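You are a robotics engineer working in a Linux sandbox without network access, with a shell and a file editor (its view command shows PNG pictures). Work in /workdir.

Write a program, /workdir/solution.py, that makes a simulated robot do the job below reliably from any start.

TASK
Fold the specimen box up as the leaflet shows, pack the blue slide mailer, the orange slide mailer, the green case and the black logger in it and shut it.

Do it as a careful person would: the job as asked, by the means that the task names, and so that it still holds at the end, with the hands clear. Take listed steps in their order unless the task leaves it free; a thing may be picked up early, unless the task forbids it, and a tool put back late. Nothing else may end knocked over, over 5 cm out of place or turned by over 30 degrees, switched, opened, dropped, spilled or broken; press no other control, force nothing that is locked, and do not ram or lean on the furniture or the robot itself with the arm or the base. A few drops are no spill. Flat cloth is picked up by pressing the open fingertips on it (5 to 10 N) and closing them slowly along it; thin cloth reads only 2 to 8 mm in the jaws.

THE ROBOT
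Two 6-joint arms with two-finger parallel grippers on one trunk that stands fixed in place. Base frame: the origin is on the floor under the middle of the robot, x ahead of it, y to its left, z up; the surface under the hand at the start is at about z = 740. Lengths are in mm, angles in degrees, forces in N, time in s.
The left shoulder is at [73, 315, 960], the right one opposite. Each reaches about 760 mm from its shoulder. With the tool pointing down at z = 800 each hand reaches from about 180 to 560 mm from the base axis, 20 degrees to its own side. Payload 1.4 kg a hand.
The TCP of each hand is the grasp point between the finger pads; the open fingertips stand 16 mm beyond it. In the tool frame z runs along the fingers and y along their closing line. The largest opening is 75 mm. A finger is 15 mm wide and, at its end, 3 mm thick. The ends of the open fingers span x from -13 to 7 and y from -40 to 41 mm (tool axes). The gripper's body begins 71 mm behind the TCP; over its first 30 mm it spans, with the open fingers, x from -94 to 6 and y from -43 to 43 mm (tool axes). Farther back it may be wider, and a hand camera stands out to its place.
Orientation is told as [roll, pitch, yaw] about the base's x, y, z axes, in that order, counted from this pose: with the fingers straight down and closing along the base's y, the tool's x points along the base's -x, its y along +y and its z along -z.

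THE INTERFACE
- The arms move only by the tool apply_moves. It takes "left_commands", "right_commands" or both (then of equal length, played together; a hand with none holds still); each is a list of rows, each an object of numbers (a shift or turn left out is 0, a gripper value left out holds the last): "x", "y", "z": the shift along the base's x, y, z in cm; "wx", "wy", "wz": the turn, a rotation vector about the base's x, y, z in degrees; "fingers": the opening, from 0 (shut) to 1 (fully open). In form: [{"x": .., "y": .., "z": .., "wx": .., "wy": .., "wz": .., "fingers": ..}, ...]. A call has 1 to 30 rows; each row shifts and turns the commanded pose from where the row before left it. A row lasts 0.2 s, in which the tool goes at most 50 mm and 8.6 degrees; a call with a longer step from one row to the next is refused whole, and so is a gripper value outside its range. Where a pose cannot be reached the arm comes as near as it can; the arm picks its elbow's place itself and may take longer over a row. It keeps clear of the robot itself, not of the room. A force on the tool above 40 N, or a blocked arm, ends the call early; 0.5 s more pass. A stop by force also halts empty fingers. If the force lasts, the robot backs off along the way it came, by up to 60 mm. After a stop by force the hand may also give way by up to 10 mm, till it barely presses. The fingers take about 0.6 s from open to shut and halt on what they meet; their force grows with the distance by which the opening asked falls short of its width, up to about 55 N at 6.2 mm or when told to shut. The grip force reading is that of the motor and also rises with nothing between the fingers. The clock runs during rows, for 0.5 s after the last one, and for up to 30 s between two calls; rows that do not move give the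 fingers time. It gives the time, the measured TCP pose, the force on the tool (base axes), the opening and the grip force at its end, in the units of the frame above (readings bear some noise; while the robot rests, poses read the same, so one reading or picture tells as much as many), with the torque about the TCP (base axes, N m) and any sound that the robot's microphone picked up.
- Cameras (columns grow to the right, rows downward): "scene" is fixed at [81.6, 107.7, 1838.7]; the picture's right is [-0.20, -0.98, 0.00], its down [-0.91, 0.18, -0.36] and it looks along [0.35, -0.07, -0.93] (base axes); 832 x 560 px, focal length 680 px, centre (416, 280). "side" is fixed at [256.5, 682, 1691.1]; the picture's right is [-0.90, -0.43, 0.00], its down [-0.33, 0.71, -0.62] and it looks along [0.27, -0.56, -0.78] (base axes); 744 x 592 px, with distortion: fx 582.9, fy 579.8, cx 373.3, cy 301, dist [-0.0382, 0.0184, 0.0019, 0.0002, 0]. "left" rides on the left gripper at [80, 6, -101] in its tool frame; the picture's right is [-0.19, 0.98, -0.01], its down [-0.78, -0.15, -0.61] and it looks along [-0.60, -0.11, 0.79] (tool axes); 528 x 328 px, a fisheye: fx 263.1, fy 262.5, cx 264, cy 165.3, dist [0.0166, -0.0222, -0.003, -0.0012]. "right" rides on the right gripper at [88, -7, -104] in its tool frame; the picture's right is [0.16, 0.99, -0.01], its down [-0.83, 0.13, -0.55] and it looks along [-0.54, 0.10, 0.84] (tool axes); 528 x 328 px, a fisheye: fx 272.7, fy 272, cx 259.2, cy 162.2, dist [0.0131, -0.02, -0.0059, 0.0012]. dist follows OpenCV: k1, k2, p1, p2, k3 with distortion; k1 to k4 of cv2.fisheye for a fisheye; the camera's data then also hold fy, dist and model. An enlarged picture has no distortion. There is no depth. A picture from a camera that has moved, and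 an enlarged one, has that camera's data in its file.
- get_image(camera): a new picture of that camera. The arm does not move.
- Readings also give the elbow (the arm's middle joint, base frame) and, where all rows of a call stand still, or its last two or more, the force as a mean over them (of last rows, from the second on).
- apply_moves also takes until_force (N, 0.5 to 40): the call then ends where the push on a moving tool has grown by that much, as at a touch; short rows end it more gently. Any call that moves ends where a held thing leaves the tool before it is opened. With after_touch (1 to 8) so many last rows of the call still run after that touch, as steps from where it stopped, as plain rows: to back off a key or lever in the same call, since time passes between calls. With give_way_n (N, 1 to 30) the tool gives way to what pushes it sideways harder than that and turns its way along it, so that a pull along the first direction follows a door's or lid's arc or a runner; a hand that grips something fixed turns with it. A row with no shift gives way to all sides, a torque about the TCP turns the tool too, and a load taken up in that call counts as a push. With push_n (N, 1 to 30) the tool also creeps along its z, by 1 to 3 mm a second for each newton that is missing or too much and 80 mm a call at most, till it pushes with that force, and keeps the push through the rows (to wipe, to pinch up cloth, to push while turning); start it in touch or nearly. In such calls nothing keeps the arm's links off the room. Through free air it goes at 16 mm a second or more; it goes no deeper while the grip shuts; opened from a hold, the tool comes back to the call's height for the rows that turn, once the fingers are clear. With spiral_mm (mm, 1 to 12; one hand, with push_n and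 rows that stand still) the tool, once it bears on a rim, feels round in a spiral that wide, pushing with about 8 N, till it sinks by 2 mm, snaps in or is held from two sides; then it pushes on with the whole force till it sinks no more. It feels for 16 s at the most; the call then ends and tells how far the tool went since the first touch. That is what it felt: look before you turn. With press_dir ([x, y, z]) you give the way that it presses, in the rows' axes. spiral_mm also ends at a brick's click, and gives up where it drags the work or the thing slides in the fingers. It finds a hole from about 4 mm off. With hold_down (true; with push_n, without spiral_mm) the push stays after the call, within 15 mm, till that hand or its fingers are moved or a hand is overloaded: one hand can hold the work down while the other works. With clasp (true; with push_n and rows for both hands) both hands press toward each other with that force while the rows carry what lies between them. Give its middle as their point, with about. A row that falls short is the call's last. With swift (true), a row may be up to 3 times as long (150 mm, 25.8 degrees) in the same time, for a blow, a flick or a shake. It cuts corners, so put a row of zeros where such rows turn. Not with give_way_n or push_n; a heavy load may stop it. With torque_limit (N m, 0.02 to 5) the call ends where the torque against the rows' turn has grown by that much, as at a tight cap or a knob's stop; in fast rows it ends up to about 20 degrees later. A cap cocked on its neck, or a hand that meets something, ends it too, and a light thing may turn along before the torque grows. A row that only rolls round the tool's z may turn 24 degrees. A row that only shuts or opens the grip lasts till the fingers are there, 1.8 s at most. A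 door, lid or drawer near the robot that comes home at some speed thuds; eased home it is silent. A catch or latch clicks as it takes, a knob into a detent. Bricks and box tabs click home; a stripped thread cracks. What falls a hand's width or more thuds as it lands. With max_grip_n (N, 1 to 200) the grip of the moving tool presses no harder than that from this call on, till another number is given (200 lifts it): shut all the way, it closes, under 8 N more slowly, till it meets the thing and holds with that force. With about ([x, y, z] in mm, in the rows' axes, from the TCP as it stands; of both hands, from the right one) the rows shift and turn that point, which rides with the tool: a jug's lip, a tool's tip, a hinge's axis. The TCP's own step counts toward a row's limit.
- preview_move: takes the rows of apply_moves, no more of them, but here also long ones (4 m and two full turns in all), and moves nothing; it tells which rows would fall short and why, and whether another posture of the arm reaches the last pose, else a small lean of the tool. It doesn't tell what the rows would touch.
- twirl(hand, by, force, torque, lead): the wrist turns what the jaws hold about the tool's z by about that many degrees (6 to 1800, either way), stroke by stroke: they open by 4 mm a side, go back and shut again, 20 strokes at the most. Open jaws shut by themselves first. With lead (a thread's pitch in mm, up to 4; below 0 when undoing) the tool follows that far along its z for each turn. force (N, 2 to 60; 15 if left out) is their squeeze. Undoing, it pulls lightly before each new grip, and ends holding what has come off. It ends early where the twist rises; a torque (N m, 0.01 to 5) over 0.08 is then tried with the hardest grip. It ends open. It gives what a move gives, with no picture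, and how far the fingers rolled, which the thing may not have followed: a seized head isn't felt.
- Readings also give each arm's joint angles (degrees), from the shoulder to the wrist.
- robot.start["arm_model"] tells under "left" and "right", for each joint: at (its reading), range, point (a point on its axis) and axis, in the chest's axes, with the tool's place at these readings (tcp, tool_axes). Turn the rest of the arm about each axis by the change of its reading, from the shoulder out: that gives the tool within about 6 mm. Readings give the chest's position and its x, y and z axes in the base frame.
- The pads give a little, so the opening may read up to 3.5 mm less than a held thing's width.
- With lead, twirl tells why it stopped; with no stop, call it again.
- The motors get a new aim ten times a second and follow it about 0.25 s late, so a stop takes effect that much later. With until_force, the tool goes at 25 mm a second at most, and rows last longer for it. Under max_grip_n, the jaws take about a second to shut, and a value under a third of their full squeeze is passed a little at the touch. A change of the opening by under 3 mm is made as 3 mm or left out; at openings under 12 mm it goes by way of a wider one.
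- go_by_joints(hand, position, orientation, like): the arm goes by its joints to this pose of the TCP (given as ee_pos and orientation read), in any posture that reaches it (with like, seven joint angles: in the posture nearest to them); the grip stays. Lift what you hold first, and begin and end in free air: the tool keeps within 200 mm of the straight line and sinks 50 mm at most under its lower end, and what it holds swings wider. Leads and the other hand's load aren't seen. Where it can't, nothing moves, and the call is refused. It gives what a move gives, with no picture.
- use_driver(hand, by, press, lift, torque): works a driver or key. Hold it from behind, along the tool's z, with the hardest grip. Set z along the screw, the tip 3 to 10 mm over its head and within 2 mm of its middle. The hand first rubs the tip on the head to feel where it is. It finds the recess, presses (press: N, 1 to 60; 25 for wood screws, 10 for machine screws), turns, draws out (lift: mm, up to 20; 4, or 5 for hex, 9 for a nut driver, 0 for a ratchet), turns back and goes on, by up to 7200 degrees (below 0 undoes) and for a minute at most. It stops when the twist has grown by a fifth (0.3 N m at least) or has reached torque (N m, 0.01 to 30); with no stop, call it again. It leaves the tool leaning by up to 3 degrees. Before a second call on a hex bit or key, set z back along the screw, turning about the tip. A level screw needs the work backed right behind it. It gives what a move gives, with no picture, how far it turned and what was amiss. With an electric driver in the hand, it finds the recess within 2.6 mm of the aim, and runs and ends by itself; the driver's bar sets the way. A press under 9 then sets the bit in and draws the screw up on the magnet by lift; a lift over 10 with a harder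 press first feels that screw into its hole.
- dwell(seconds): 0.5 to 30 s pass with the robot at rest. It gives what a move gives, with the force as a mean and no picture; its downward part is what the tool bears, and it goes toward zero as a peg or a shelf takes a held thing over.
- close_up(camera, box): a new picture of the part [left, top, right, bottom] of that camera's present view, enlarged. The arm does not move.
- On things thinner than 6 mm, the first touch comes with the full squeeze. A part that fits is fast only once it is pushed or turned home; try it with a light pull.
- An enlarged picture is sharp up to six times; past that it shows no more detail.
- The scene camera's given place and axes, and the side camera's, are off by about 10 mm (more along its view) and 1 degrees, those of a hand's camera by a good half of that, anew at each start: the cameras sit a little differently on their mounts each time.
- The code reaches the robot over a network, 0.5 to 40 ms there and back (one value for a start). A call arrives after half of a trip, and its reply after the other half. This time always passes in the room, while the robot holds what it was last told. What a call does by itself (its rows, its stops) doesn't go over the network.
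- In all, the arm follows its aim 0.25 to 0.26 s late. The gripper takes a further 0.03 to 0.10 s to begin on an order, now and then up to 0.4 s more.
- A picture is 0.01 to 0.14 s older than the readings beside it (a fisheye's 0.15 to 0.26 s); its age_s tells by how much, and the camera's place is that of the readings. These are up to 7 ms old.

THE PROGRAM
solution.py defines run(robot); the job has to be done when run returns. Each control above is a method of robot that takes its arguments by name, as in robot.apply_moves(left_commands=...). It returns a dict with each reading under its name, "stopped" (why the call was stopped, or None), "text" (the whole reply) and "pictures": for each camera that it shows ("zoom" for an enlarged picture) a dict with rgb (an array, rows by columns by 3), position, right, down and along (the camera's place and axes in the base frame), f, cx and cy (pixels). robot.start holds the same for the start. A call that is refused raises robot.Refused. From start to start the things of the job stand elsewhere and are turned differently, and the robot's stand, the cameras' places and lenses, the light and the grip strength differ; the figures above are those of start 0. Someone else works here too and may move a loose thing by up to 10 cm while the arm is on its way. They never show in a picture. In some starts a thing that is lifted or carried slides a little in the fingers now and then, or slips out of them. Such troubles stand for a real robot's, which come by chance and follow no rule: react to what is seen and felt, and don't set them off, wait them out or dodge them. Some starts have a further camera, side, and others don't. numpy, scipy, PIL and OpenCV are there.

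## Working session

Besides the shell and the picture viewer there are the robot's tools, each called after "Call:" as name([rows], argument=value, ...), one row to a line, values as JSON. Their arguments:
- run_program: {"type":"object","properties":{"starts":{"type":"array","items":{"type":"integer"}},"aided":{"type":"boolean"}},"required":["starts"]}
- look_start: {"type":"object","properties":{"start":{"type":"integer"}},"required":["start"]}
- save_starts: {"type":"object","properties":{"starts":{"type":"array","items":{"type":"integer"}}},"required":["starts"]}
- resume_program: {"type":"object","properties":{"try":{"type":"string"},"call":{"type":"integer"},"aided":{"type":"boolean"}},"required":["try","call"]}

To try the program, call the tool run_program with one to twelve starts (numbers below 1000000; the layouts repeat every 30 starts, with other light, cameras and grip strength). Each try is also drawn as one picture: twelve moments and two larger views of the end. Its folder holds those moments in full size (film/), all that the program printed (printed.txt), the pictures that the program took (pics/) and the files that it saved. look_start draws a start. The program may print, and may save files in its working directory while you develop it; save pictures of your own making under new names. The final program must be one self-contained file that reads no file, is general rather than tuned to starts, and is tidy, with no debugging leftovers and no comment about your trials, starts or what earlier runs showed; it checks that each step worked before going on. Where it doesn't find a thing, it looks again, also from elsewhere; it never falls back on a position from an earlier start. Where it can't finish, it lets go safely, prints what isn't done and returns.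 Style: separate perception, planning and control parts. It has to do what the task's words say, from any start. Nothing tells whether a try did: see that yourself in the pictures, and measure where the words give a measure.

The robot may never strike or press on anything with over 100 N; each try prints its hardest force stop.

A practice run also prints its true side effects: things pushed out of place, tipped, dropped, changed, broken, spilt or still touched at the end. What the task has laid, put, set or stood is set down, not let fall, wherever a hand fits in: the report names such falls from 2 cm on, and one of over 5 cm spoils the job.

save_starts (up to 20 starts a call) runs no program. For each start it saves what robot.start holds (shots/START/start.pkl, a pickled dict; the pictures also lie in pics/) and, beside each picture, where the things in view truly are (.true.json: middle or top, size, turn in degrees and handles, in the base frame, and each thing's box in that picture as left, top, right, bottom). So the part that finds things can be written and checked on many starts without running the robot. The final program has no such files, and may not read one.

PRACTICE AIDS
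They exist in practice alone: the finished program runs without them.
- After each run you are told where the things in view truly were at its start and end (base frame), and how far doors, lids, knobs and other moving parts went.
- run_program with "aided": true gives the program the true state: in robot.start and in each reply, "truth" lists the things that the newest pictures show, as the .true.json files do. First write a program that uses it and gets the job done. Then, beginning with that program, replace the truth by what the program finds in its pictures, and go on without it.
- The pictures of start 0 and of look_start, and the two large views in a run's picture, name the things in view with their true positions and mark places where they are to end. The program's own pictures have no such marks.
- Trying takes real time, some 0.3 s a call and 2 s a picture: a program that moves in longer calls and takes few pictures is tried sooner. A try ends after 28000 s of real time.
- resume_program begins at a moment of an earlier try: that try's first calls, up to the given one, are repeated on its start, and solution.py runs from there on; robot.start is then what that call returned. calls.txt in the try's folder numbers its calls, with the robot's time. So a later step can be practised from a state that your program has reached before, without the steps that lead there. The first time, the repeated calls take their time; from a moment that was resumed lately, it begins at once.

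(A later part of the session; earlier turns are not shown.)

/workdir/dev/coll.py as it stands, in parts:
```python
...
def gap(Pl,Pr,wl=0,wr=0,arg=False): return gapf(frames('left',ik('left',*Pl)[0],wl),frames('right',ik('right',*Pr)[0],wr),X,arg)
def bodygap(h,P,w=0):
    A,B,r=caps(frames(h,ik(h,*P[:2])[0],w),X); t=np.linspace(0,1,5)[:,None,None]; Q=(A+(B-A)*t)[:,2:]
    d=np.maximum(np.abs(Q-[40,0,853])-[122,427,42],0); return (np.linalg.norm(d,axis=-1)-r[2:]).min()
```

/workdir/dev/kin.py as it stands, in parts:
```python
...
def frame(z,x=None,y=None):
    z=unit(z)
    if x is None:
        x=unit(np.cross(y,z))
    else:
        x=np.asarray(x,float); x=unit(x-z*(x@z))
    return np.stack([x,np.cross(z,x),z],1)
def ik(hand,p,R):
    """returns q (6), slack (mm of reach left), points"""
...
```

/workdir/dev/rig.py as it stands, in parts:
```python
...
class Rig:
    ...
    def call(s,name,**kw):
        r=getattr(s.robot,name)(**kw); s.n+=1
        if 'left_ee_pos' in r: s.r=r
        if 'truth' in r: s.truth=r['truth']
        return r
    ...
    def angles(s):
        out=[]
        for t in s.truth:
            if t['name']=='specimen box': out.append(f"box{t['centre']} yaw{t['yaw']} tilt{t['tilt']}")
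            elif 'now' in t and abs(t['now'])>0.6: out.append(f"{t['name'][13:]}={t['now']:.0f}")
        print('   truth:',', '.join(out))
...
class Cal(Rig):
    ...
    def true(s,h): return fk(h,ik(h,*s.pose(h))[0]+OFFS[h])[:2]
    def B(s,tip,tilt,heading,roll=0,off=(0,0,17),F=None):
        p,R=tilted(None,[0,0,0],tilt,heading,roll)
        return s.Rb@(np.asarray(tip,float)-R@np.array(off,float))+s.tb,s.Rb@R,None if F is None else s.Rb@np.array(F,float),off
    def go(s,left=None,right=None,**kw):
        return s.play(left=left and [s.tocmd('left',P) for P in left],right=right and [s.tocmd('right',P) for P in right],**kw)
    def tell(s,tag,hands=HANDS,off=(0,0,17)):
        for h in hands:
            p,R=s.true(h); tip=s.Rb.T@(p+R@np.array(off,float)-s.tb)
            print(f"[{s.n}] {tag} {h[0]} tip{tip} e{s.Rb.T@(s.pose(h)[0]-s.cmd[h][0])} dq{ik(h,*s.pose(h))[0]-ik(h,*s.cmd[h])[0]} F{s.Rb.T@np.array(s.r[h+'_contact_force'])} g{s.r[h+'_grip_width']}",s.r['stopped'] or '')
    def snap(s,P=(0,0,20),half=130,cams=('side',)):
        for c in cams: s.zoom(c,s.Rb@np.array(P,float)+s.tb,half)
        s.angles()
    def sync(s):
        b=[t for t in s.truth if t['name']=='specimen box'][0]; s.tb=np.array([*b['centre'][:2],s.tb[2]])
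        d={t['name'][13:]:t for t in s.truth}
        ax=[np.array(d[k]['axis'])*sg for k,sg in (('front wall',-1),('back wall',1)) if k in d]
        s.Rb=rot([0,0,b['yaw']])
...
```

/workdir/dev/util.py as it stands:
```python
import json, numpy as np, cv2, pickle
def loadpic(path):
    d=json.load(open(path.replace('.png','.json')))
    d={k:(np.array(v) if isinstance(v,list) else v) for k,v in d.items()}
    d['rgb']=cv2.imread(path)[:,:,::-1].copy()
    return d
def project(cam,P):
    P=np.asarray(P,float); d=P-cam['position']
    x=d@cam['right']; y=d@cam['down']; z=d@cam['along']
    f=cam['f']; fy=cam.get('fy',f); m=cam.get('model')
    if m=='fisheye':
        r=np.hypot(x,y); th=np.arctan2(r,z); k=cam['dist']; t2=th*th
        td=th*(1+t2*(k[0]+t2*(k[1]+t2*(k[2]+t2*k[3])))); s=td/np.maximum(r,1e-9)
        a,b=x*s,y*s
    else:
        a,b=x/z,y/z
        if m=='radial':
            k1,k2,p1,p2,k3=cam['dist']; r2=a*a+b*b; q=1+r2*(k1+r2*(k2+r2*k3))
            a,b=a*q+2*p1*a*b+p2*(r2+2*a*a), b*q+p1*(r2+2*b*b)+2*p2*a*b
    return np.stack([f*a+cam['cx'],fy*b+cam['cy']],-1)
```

View /workdir/pics/m.png

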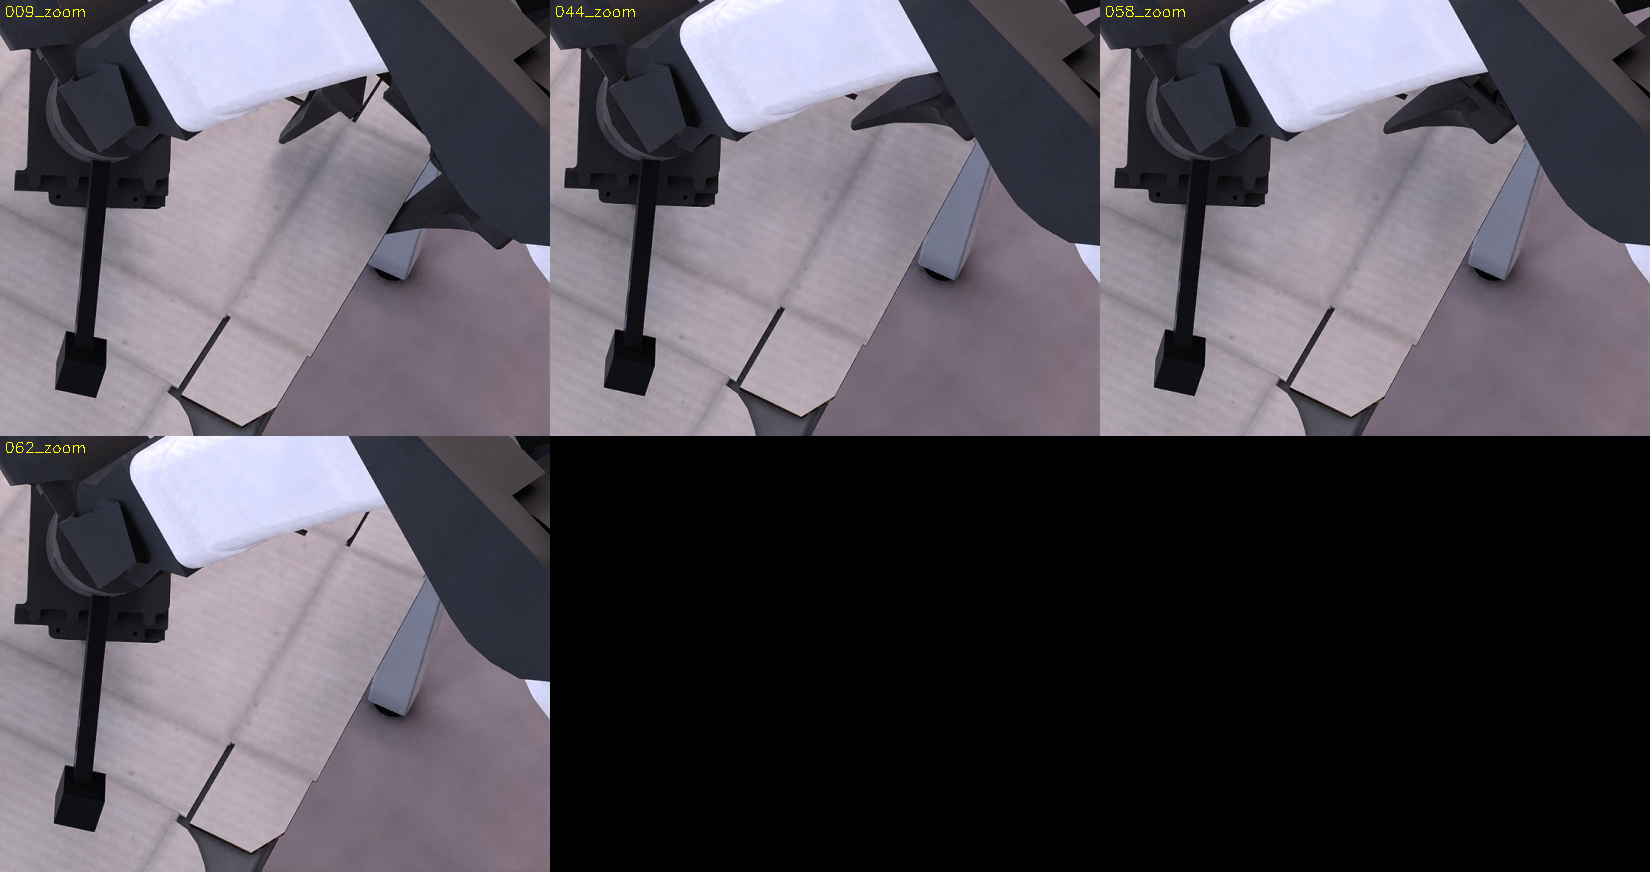

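```bash
cd /workdir
cat > solution.py <<'E'
import sys,time; sys.path.insert(0,'/workdir/dev')
from rig import *
from coll import gap,bodygap
def pin(g,a,phi=35,r=25,v=-30,sg=1,n=0):
    t=np.radians(a); f=np.radians(phi); out=np.array([-np.cos(t),0,np.sin(t)]); nor=np.array([np.sin(t),0,np.cos(t)])
    z=-np.cos(f)*out+np.sin(f)*np.array([0,1,0]); R=frame(z,y=sg*nor); tip=np.array([-91.5,v,0])+r*out+n*nor
    return g.Rb@(tip-17*z)+g.tb,g.Rb@R
def run(robot):
    g=Cal(robot); B=g.B; t0=time.time()
    L=lambda u,z,F=None: B([u,65,z],38,-60,F=F)
    g.go(left=[L(10,80),L(10,10)],fl=0,hold=1)
    g.go(left=[L(10,-3)]);g.go(left=[L(10,2,[0,0,-8])],hold=1); g.tell('press',['left']); g.angles()
    g.go(left=[L(-32,2,[-3,0,-8])],mm=10,hold=2); g.tell('drag',['left']); g.angles()
    g.sync()
    g.go(left=[L(10,2,[0,0,-16])],hold=1); g.tell('hold',['left']); g.angles()
    P=lambda a,**k: pin(g,a,sg=SG,**k)
    g.go(right=[P(45,r=140),P(A0,r=75)],fr=0.5); g.go(right=[P(A0)],mm=15,hold=1); g.tell('under',['right']); g.snap([-100,0,0],110,('side','scene'))
    g.go(right=[P(A0)],fr=0,hold=3); g.tell('pinch',['right']); g.angles()
    prev=A0
    for top in (40,70,100,130):
        for a in range(prev+10,top+1,10):
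            g.go(right=[P(a)],mm=8); g.tell(f'a{a}',['right']); print(g.Rb.T@g.r['right_ft_torque']*100); g.angles()
        g.go(right=[P(top-15)],fr=0.7,hold=4); g.tell('open',['right']); g.angles()
        g.call('dwell',seconds=5); g.angles()
        g.go(right=[P(top-15)],fr=0,hold=3); g.tell('shut',['right']); g.angles()
        prev=top-10
    g.go(right=[P(100)],fr=1,hold=2);g.go(right=[P(90,r=120)]); g.snap([-100,0,0],110,('side','scene'))
    for k in range(3): g.call('dwell',seconds=10); g.angles()
    print(time.time()-t0)
SG=1;A0=20
if __name__=='__main__':
    g=Cal.__new__(Cal); g.tb=g.tb+[-38,4,0]
    for sg in (1,-1):
      for a,r in ((45,140),(20,75),(10,25),(20,25),(50,25),(90,25),(130,25),(90,120)):
        P=pin(g,a,sg=sg,r=r); print(sg,a,r,ik('right',*P),round(bodygap('right',P,50)),round(gap(g.B([10,65,0],38,-60)[:2],P,0,50)))
E
python3 solution.py
```

```text
1 45 140 (array([ 63.3,   9. , 172.6, -53.4, 110.5, 135.2]), np.float64(420.51418871765054)) -22 152
1 20 75 (array([  63.4,   77.9,  159.9, -128.5,  122.1,  112.3]), np.float64(365.48447501630324)) -36 145
1 10 25 (array([  51.9,   88.3,  146.9, -136.3,  113.1,   99.3]), np.float64(310.62001645240366)) -36 124
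1 20 25 (array([  50.2,   78.5,  153.4, -124.6,  109.5,  107.7]), np.float64(337.95281203876857)) -36 120
1 50 25 (array([ 40.5,  43.4, 159. , -73.6,  89.9, 124.3]), np.float64(361.74721327480006)) -21 108
1 90 25 (array([ 26.6,  31.1, 136.3,  -8.5,  61.4, 128.9]), np.float64(267.9276127588022)) 110 82
1 130 25 (array([ 18.5,  54.7,  97. ,  48.5,  41.9, 119.4]), np.float64(130.14114593473488)) 149 38
1 90 120 (array([ 26.6,  12.2, 131.8,  14.9,  61.4, 128.9]), np.float64(250.31752419533183)) 115 67
-1 45 140 (array([ 77.5,   4.3, 155.3, -27. , 121.3, -34.5]), np.float64(345.96245777019135)) -21 152
-1 20 75 (array([ 80.5,  58.6, 153.1, -97. , 137.9, -59.3]), np.float64(336.6737715501283)) -36 145
-1 10 25 (array([  71.4,   77.6,  142.3, -118.8,  132.3,  -76.7]), np.float64(291.6613950582897)) -36 124
-1 20 25 (array([  69.3,   64.7,  149.1, -103.1,  127.6,  -65.2]), np.float64(319.7001048336517)) -36 120
-1 50 25 (array([ 56.6,  30. , 151.5, -51.5, 102.4, -45.5]), np.float64(329.8067430506636)) 10 104
-1 90 25 (array([ 36.8,  26.8, 125. ,   2.5,  65.5, -40.7]), np.float64(224.39286362787982)) 119 35
-1 130 25 (array([ 25.2,  58.1,  77.4,  57.3,  40. , -50.8]), np.float64(77.54664819069825)) 170 20
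-1 90 120 (array([ 36.8,  13.7, 116.8,  23.8,  65.5, -40.7]), np.float64(194.73724349836704)) 122 65
```

```bash
cd /workdir; python3 - <<'E'
s=open('solution.py').read()
s=s.replace("g.go(right=[P(45,r=140),P(A0,r=75)],fr=0.5); g.go(right=[P(A0)],mm=15,hold=1)","g.go(right=[P(70,r=120),P(A0,r=45,n=-10)],fr=1); g.go(right=[P(A0,r=12,n=-6)],mm=15,hold=1)")
s=s.replace("g.go(right=[P(A0)],fr=0,hold=3)","g.go(right=[P(A0,r=18)],fr=0,hold=4)")
s=s.replace("SG=1;A0=20","SG=-1;A0=50").replace("for top in (40,70,100,130)","for top in (60,90,110,130)").replace("r=25,v","r=20,v").replace("phi=35","phi=38")
s=s.replace("for sg in (1,-1)","for sg in (-1,)").replace("((45,140),(20,75),(10,25),(20,25),(50,25),(90,25),(130,25),(90,120))","((70,120,0),(50,45,-10),(50,12,-6),(50,20,0),(90,20,0),(130,20,0),(90,120,0))").replace("for a,r in","for a,r,n in").replace("sg=sg,r=r)","sg=sg,r=r,n=n)")
open('solution.py','w').write(s)
E
python3 solution.py
```

```text
-1 70 120 (array([ 50.2,  -0.1, 141.4,  -3.2,  83.7, -37.5]), np.float64(288.27924627285927)) 60 97
-1 50 45 (array([ 59.4,  27.5, 155.7, -55. , 102.4, -44.1]), np.float64(347.4598844993732)) -9 115
-1 50 12 (array([ 54.4,  35.8, 152.5, -60.7,  98.5, -47.2]), np.float64(333.94011931624715)) -8 108
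-1 50 20 (array([ 54.5,  32.5, 153. , -57.8,  98.6, -47.1]), np.float64(335.94911340134706)) 2 105
-1 90 20 (array([ 35.6,  27.3, 127.6,  -2.7,  63. , -40.7]), np.float64(234.36048426541993)) 118 39
-1 130 20 (array([ 24.6,  56.4,  82.5,  51.5,  37.9, -49.4]), np.float64(90.13727441995906)) 168 26
-1 90 120 (array([ 35.6,  12.5, 119.5,  20.1,  63. , -40.7]), np.float64(204.64136057122818)) 121 65
```

```bash
cd /workdir; sed -i 's/SG=-1;A0=50/SG=-1;A0=58/; s/(50,45,-10),(50,12,-6),(50,20,0)/(58,35,-8),(58,10,-4),(58,20,0)/; s/P(A0,r=45,n=-10)/P(A0,r=35,n=-8)/; s/P(A0,r=12,n=-6)/P(A0,r=8,n=-4)/; s/prev=A0/prev=50/; s/for top in (60,90,110,130)/for top in (70,90,110,130)/' solution.py; python3 solution.py
```

```text
-1 70 120 (array([ 50.2,  -0.1, 141.4,  -3.2,  83.7, -37.5]), np.float64(288.27924627285927)) 60 97
-1 58 35 (array([ 53.2,  23.9, 151.8, -43.7,  93.1, -42.6]), np.float64(330.9697329188454)) 24 106
-1 58 10 (array([ 50.1,  30.5, 149.5, -48.1,  90.8, -44.7]), np.float64(321.55575353205927)) 17 97
-1 58 20 (array([ 50.5,  27.2, 149.9, -45.2,  91.1, -44.4]), np.float64(323.25261600023236)) 26 98
-1 90 20 (array([ 35.6,  27.3, 127.6,  -2.7,  63. , -40.7]), np.float64(234.36048426541993)) 118 39
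-1 130 20 (array([ 24.6,  56.4,  82.5,  51.5,  37.9, -49.4]), np.float64(90.13727441995906)) 168 26
-1 90 120 (array([ 35.6,  12.5, 119.5,  20.1,  63. , -40.7]), np.float64(204.64136057122818)) 121 65
```

Call:
run_program(starts=[0], aided=true)

```text
start 0: the program ran to its end; ended at 100 s after 40 calls; force stops 0; side effects: referral is still touched; picture: runs/016_start0/film.png
truly, at the start (base frame, mm): specimen box middle [473.0, -13.0, 741.0], turned -7.0 degrees; blue slide mailer middle [622.0, -324.0, 748.0], turned -24.0 degrees; specimen box inside top [473.0, -11.0, 743.0], turned -7.0 degrees; orange slide mailer middle [668.0, 454.0, 748.0], turned -146.0 degrees; green case middle [535.0, 404.0, 749.0], turned 144.0 degrees; black logger middle [449.0, 414.0, 748.0], turned -19.0 degrees; specimen box inner wall middle [453.0, -176.0, 741.0], turned to -0.0 degrees (shut 90.0, open 0.0); specimen box wall top middle [456.0, -148.0, 741.0], turned to -0.0 degrees (shut 90.0, open 0.0); specimen box left front ear middle [344.0, -105.0, 741.0], turned to -0.0 degrees (shut 90.0, open 0.0); specimen box front wall middle [460.0, -119.0, 741.0], turned to -0.0 degrees (shut 90.0, open 0.0); specimen box right front ear middle [576.0, -133.0, 741.0], turned to -0.0 degrees (shut 90.0, open 0.0)
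truly, at the end (base frame, mm): specimen box middle [449.0, -7.0, 741.0], turned -7.0 degrees; blue slide mailer middle [622.0, -324.0, 748.0], turned -24.0 degrees; specimen box inside top [449.0, -5.0, 743.0], turned -7.0 degrees; orange slide mailer middle [668.0, 454.0, 748.0], turned -146.0 degrees; green case middle [535.0, 404.0, 749.0], turned 144.0 degrees; black logger middle [449.0, 414.0, 748.0], turned -19.0 degrees; specimen box back wall middle [463.0, 100.0, 741.0], turned to 0.0 degrees (shut 90.0, open 0.0); specimen box left back ear middle [360.0, 112.0, 764.0], turned to -0.6 degrees (shut 90.0, open 0.0); specimen box left side middle [347.0, 6.0, 764.0], turned to 63.5 degrees (shut 90.0, open 0.0); specimen box right back ear middle [579.0, 84.0, 742.0], turned to 1.2 degrees (shut 90.0, open 0.0); specimen box left front ear middle [333.0, -100.0, 764.0], turned to -0.0 degrees (shut 90.0, open 0.0); specimen box lid middle [476.0, 201.0, 741.0], turned to -0.0 degrees (shut 90.0, open 0.0); specimen box right side middle [565.0, -22.0, 741.0], turned to 0.1 degrees (shut 90.0, open 0.0); specimen box right lid wing middle [582.0, 190.0, 741.0], turned to 0.0 degrees (shut 90.0, open 0.0); specimen box left lid wing middle [370.0, 218.0, 741.0], turned to 0.0 degrees (shut 90.0, open 0.0); specimen box front wall middle [435.0, -113.0, 741.0], turned to 0.0 degrees (shut 90.0, open 0.0)
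truly, parts that move: specimen box inner wall turns from 90 (shut) to 0 (open) degrees: -0 at the start, -0 to -0 on the way, 0 at the end; specimen box wall top turns from 90 (shut) to 0 (open) degrees: -0 at the start, -0 to -0 on the way, -0 at the end; specimen box left front ear turns from 90 (shut) to 0 (open) degrees: -0 at the start, -0 to -0 on the way, -0 at the end; specimen box front wall turns from 90 (shut) to 0 (open) degrees: -0 at the start, -0 to 0.2 on the way, 0 at the end; specimen box right front ear turns from 90 (shut) to 0 (open) degrees: -0 at the start, -0 to -0 on the way, -0 at the end; specimen box back wall turns from 90 (shut) to 0 (open) degrees: -0 at the start, -0 to 1.5 on the way, 0 at the end; specimen box right back ear turns from 90 (shut) to 0 (open) degrees: 0 at the start, 0 to 1.4 on the way, 1.2 at the end; specimen box left back ear turns from 90 (shut) to 0 (open) degrees: 0 at the start, -0.6 to 0 on the way, -0.6 at the end
```

```bash
cd /workdir; dev/o | cut -c1-220 | head -70; dev/m 016 2 700
```

```text
[3] press l tip[10.9 67.3 2.8] e[ 36.5 -14.3 34.8] F[-0.2 0.4 8.3] g0 box[473, -13, 741] yaw-7 tilt0
[4] drag l tip[-28.8 68. 1.9] e[ 63.7 -15. 36.5] F[ 3.5 -0.8 7.3] g0 box[443, -10, 741] yaw-6 tilt0
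[5] hold l tip[ 3.6 69.7 0.8] e[ 66.2 -31.7 55.8] F[-1.6 0.6 19. ] g0 box[443, -10, 741] yaw-7 tilt0
[7] under r tip[-100.1 -30.9 3.3] e[-1. -0.8 -1.2] F[-0.5 0.6 -0.4] g75 box[443, -10, 741] yaw-7 tilt0
[10] pinch r tip[-100.7 -29.4 25.1] e[0.2 0.5 9.5] F[-5. -4.5 7.3] g2 box[450, -8, 741] yaw-6 tilt0, left side=56
[11] a60 r tip[-100.1 -28.7 25.4] e[1.1 1.2 7.7] F[-6. -5.9 10. ] g2 
[ 6.3 -21.5 5. ] box[450, -8, 741] yaw-6 tilt0, left side=57
[12] a70 r tip[-95.7 -27.8 27.6] e[2.3 2. 8.5] F[-5.2 -6.8 11.7] g2 
[ 9.8 -17.1 4. ] box[451, -8, 741] yaw-6 tilt0, left side=68
[13] open r tip[-103.1 -29.5 16.6] e[-0.1 0.5 0.2] F[-0.2 0.6 -0.2] g52.8 box[451, -8, 741] yaw-6 tilt0, left side=31 box[451, -8, 741] yaw-6 tilt0, left side=31
[15] shut r tip[-100.4 -29.1 22.6] e[2.4 0.8 5.9] F[ 0.6 -0.4 1. ] g2 box[451, -8, 742] yaw-6 tilt0, left side=54
[16] a70 r tip[-95.1 -27.9 24.6] e[2.9 2. 5.5] F[-1.5 -2.5 3.4] g2 
[ 28.2 -19.2 19. ] box[451, -8, 741] yaw-6 tilt0, left side=68
[17] a80 r tip[-89.7 -29. 25.2] e[4.9 0.9 5.2] F[-2.1 0.7 0.5] g2 
[ 9.9 -18.1 -2. ] box[451, -8, 741] yaw-6 tilt0, left side=77
[18] a90 r tip[-85.7 -28.4 25.7] e[5.3 1.5 5.5] F[-0.7 -0.9 0.3] g2 
[ 5.2 -20.6 -2. ] box[451, -8, 741] yaw-6 tilt0, left side=87
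[19] open r tip[-98. -30.6 17.6] e[-1.2 -0.6 -1.6] F[-0.2 1.1 -1. ] g52.2 box[451, -8, 741] yaw-6 tilt0, left side=41 box[451, -8, 741] yaw-6 tilt0, left side=41
[21] shut r tip[-92.4 -28.8 27.3] e[4. 1.1 7.8] F[-0.5 -1.2 1.3] g2 box[451, -8, 743] yaw-6 tilt1, back wall=1, left side=73, right back ear=1
[22] a90 r tip[-86.2 -28.1 26.4] e[5. 1.7 6.2] F[-1.1 -1.4 1.7] g2 
[ 22. -17.8 2. ] box[451, -7, 742] yaw-6 tilt0, left side=88, right back ear=1
[23] a100 r tip[-81.9 -28.1 25.8] e[5.7 1.6 5.9] F[-2. -1.8 1.8] g2 
[ 15.1 -19.5 -1. ] box[451, -7, 742] yaw-6 tilt0, left side=98, right back ear=1
[24] a110 r tip[-77.4 -28.1 24.9] e[6.8 1.5 6. ] F[-3.2 -1.5 0.9] g2 
[ 17.7 -15.2 1. ] box[451, -7, 741] yaw-7 tilt0, left side=108, right back ear=1
[25] open r tip[-92. -30.1 16.9] e[-2.1 0. -3. ] F[0.2 0.1 0. ] g52.2 box[451, -7, 741] yaw-7 tilt0, left side=54, right back ear=1 box[451, -7, 741] yaw-7 tilt0, left side=54, right back ear=1
[27] shut r tip[-83.7 -27.5 28.6] e[5.8 2.1 8.5] F[-1.5 -2.5 2.4] g2 box[451, -7, 743] yaw-7 tilt1, back wall=2, left side=94, right back ear=1
[28] a110 r tip[-77.2 -27.7 26.6] e[7.1 1.8 7.7] F[-0.2 -2.6 1. ] g2 
[ 18.6 -14.1 -13. ] box[451, -7, 743] yaw-7 tilt1, back wall=1, left side=108, right back ear=1
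[29] a120 r tip[-73.9 -28.2 24.4] e[7.3 1.3 7. ] F[-1.8 -1.6 -0.3] g2 
[ 6.3 -12.4 -26. ] box[451, -7, 743] yaw-7 tilt1, back wall=1, left side=118, right back ear=1
[30] a130 r tip[-69.9 -27.8 22. ] e[8.3 1.5 6.7] F[ 3.5 -2. 2.1] g2 
[ 33.5 -12.6 -39. ] box[451, -7, 742] yaw-7 tilt1, left side=128, right back ear=1
[31] open r tip[-89.8 -28.9 19.8] e[-6.3 1.1 1.6] F[-0.4 0.2 0.3] g52 box[451, -7, 741] yaw-7 tilt0, left side=67, right back ear=1 box[451, -7, 741] yaw-7 tilt0, left side=67, right back ear=1
[33] shut r tip[-75.2 -25.3 28.6] e[ 7.5 4.1 10.4] F[ 2.8 -0.2 2.9] g2 box[449, -7, 741] yaw-7 tilt0, left side=114, right back ear=1 box[449, -7, 741] yaw-7 tilt0, left side=64, right back ear=1 box[449, -7, 741] yaw-7 
163.3473560810089
```

View /workdir/pics/m.png

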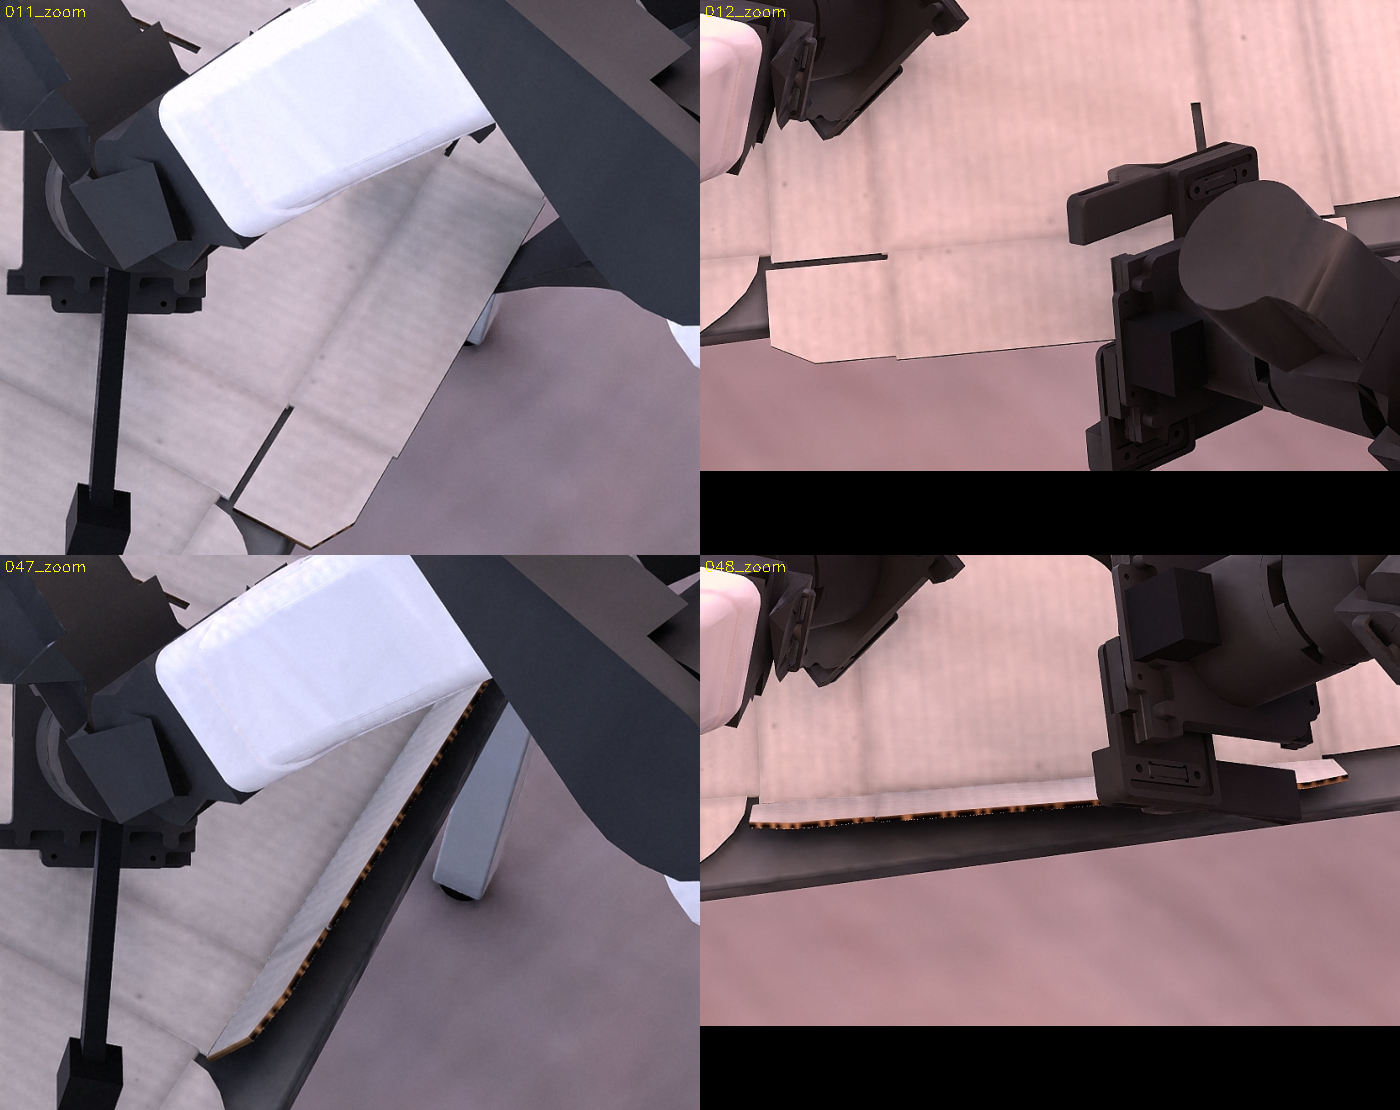

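```bash
cd /workdir
cat dev/rect.py; ls shots/3 shots/3/pics; python3 -c "
import json;d=json.load(open('shots/3/pics/000_scene.true.json'));print(d if isinstance(d,list) and len(d)<3 else [ (t['name']) for t in (d if isinstance(d,list) else d['things'])])"
```

```text
import sys; sys.path.insert(0,'dev')
from util import *
cam=loadpic('runs/003_start0/pics/006_zoom.png')
y=np.radians(-6.85); c=np.array([473,-13,742.7])
S=3.2
V,U=np.meshgrid(np.arange(350,-215,-1/S),np.arange(165,-165,-1/S))
P=c+U[...,None]*np.array([np.cos(y),np.sin(y),0])+V[...,None]*np.array([-np.sin(y),np.cos(y),0])
px=project(cam,P).astype(np.float32)
im=cv2.remap(cam['rgb'],px[...,0],px[...,1],cv2.INTER_CUBIC)
g=im[...,0]>170
cs,_=cv2.findContours(g.astype(np.uint8),cv2.RETR_LIST,cv2.CHAIN_APPROX_NONE)
for k in sorted(cs,key=cv2.contourArea)[::-1][:6]:
    a=cv2.approxPolyDP(k,2.0,True)[:,0]
    print(cv2.contourArea(k),[(round(165-p[1]/S,1),round(350-p[0]/S,1)) for p in a.tolist()])
cv2.imwrite('pics/rect.png',im[...,::-1])
shots/3:
pics
start.pkl

shots/3/pics:
000_left.json
000_left.png
000_left.true.json
000_right.json
000_right.png
000_right.true.json
000_scene.json
000_scene.png
000_scene.true.json
000_side.json
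000_side.png
000_side.true.json
['specimen box', 'blue slide mailer', 'specimen box inside', 'orange slide mailer', 'green case', 'black logger', 'specimen box lid flap', 'specimen box right lid wing', 'specimen box lid', 'specimen box left lid wing', 'specimen box right back ear', 'specimen box right front ear', 'specimen box right side', 'specimen box back wall', 'specimen box left back ear', 'specimen box front wall']
```

```bash
cd /workdir; cat > dev/top.py <<'E'
import sys; sys.path.insert(0,'dev')
from util import *
S=0.33
ims=[]
for s in map(int,sys.argv[1:]):
    cam=loadpic(f'shots/{s}/pics/000_scene.png'); t=json.load(open(f'shots/{s}/pics/000_scene.true.json'))
    b=[x for x in t if x['name']=='specimen box'][0]
    Y,X=np.meshgrid(np.arange(700,-600,-1/S),np.arange(1000,50,-1/S))
    px=project(cam,np.stack([X,Y,0*X+b['centre'][2]],-1)).astype(np.float32)
    im=cv2.remap(cam['rgb'],px[...,0],px[...,1],cv2.INTER_AREA)[...,::-1].copy()
    for x in range(200,1000,200): cv2.line(im,(0,int((1000-x)*S)),(12,int((1000-x)*S)),(0,255,255),1); cv2.putText(im,str(x),(14,int((1000-x)*S)+4),0,.35,(0,255,255))
    for y in (-300,0,300):
        for x in range(200,1000,200): cv2.circle(im,(int((700-y)*S),int((1000-x)*S)),2,(0,255,0),-1)
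    cv2.putText(im,f"{s}: {b['centre'][0]},{b['centre'][1]} yaw {b['yaw']}",(50,14),0,.5,(0,255,255),1)
    ims.append(im)
while len(ims)%4: ims.append(0*im)
cv2.imwrite('pics/m.png',np.vstack([np.hstack(ims[i:i+4]) for i in range(0,len(ims),4)]))
E
python3 dev/top.py $(seq 0 15); cp pics/m.png pics/m1.png; python3 dev/top.py $(seq 16 29)
```

```text
Traceback (most recent call last):
  File "/workdir/dev/top.py", line 7, in <module>
    b=[x for x in t if x['name']=='specimen box'][0]
                       ~^^^^^^^^
TypeError: string indices must be integers, not 'str'
Traceback (most recent call last):
  File "/workdir/dev/top.py", line 7, in <module>
    b=[x for x in t if x['name']=='specimen box'][0]
                       ~^^^^^^^^
TypeError: string indices must be integers, not 'str'
```

View /workdir/pics/m1.png

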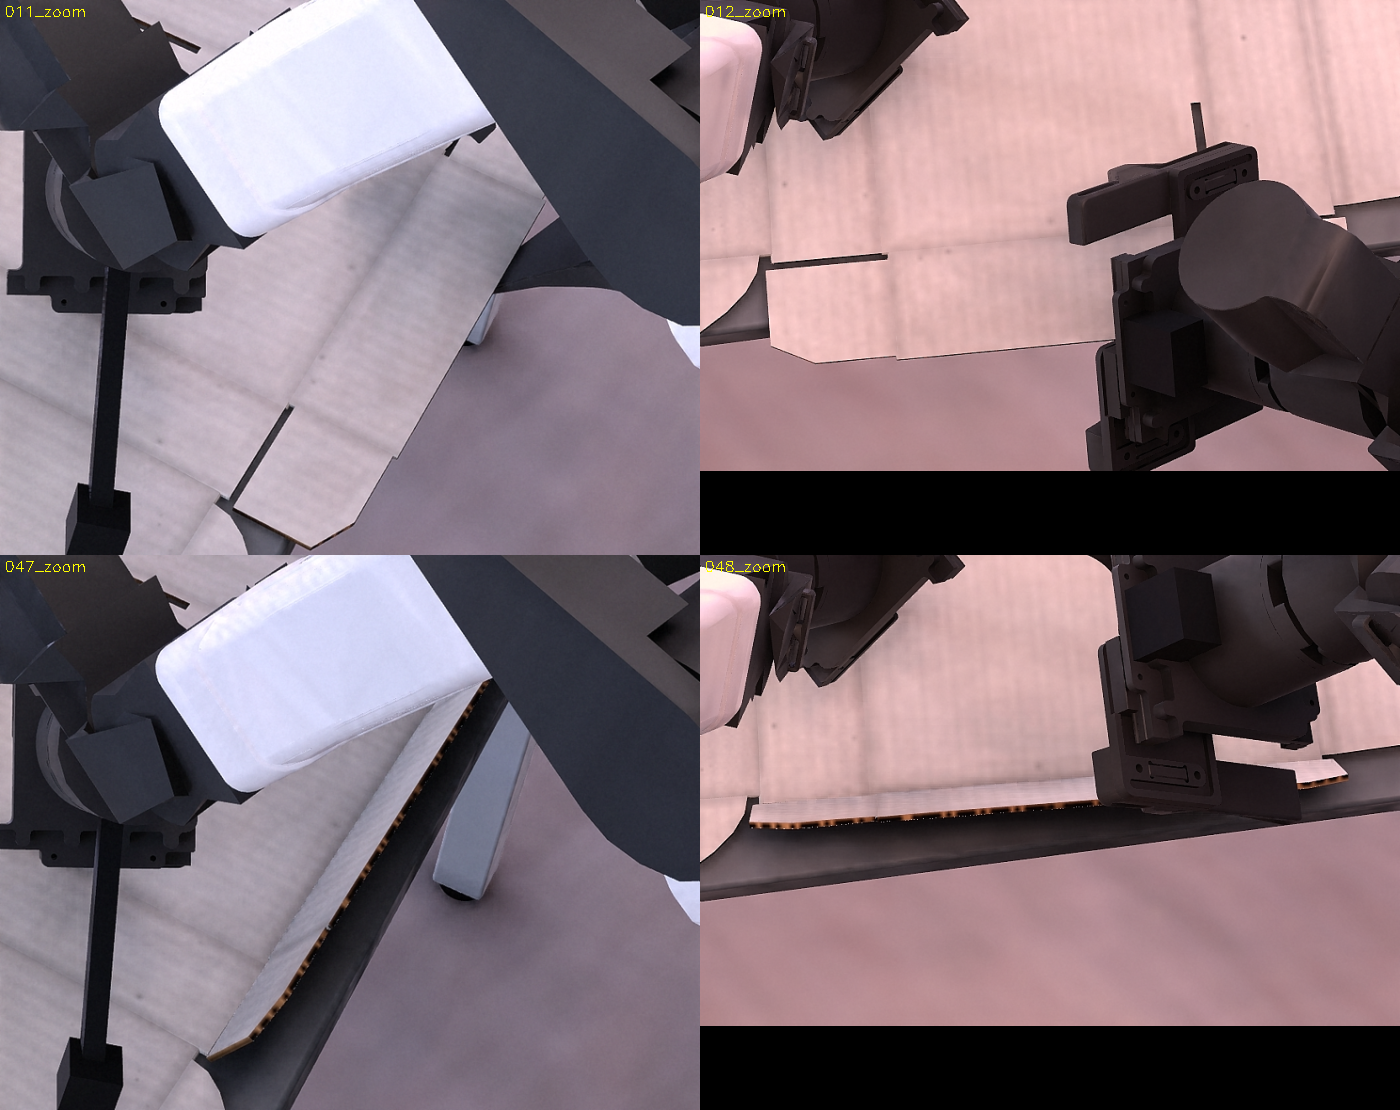

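View /workdir/pics/m.png

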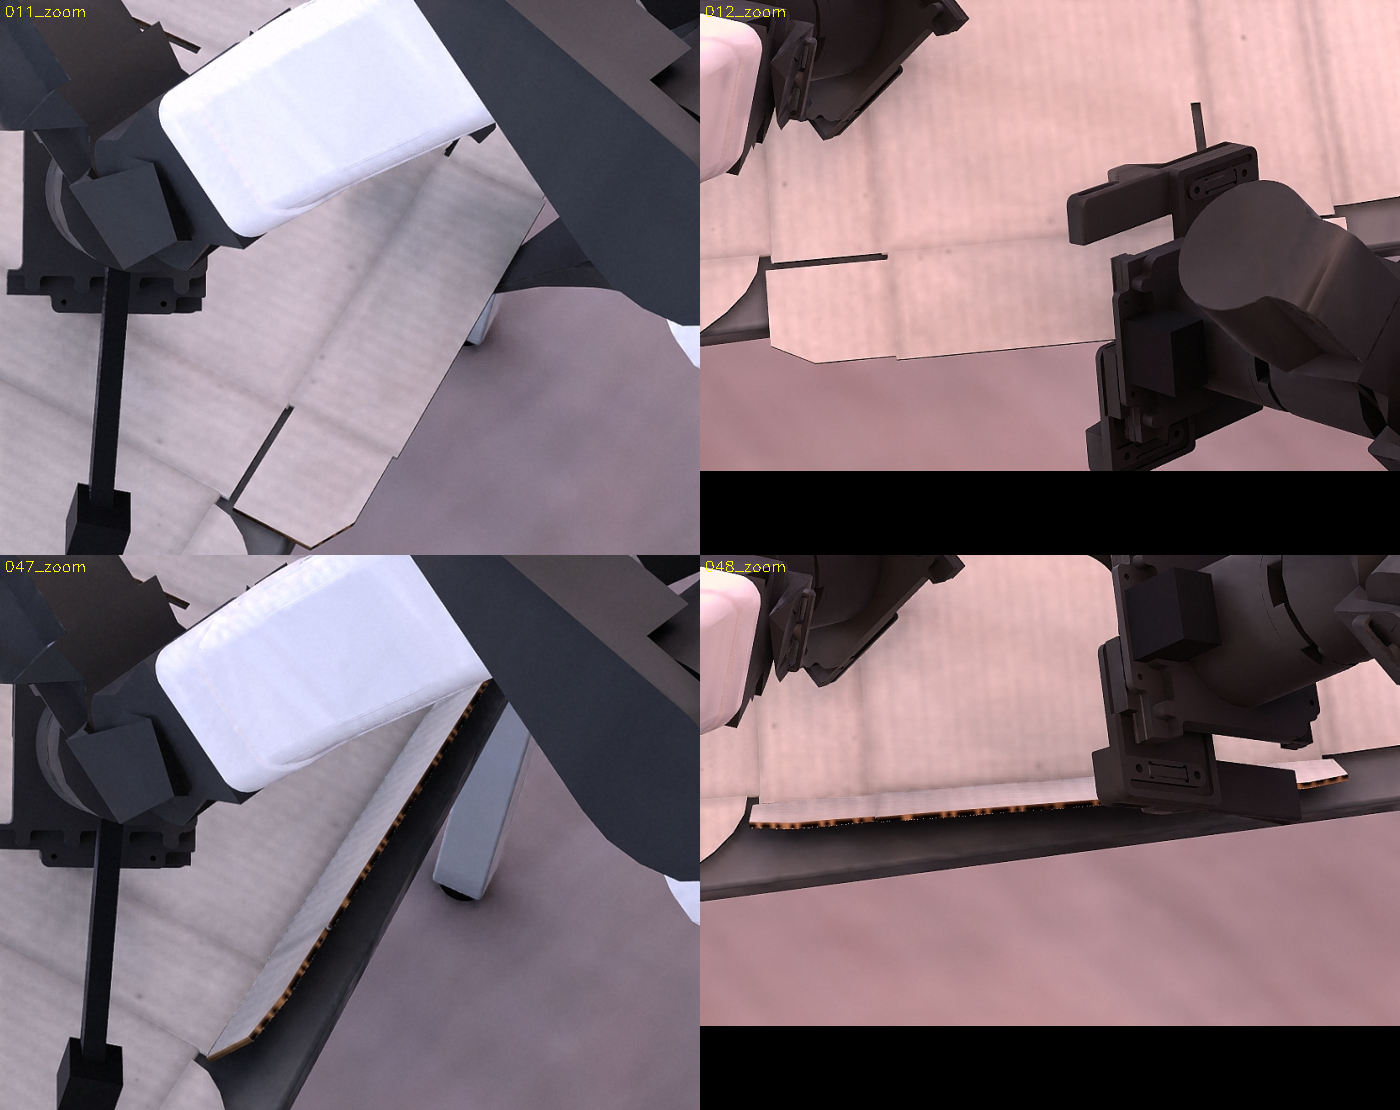

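```bash
cd /workdir; sed -i "s/for x in t if/for x in t['things'] if/" dev/top.py; python3 dev/top.py $(seq 0 15) && cp pics/m.png pics/m1.png && python3 dev/top.py $(seq 16 29) && echo ok
```

```text
ok
```

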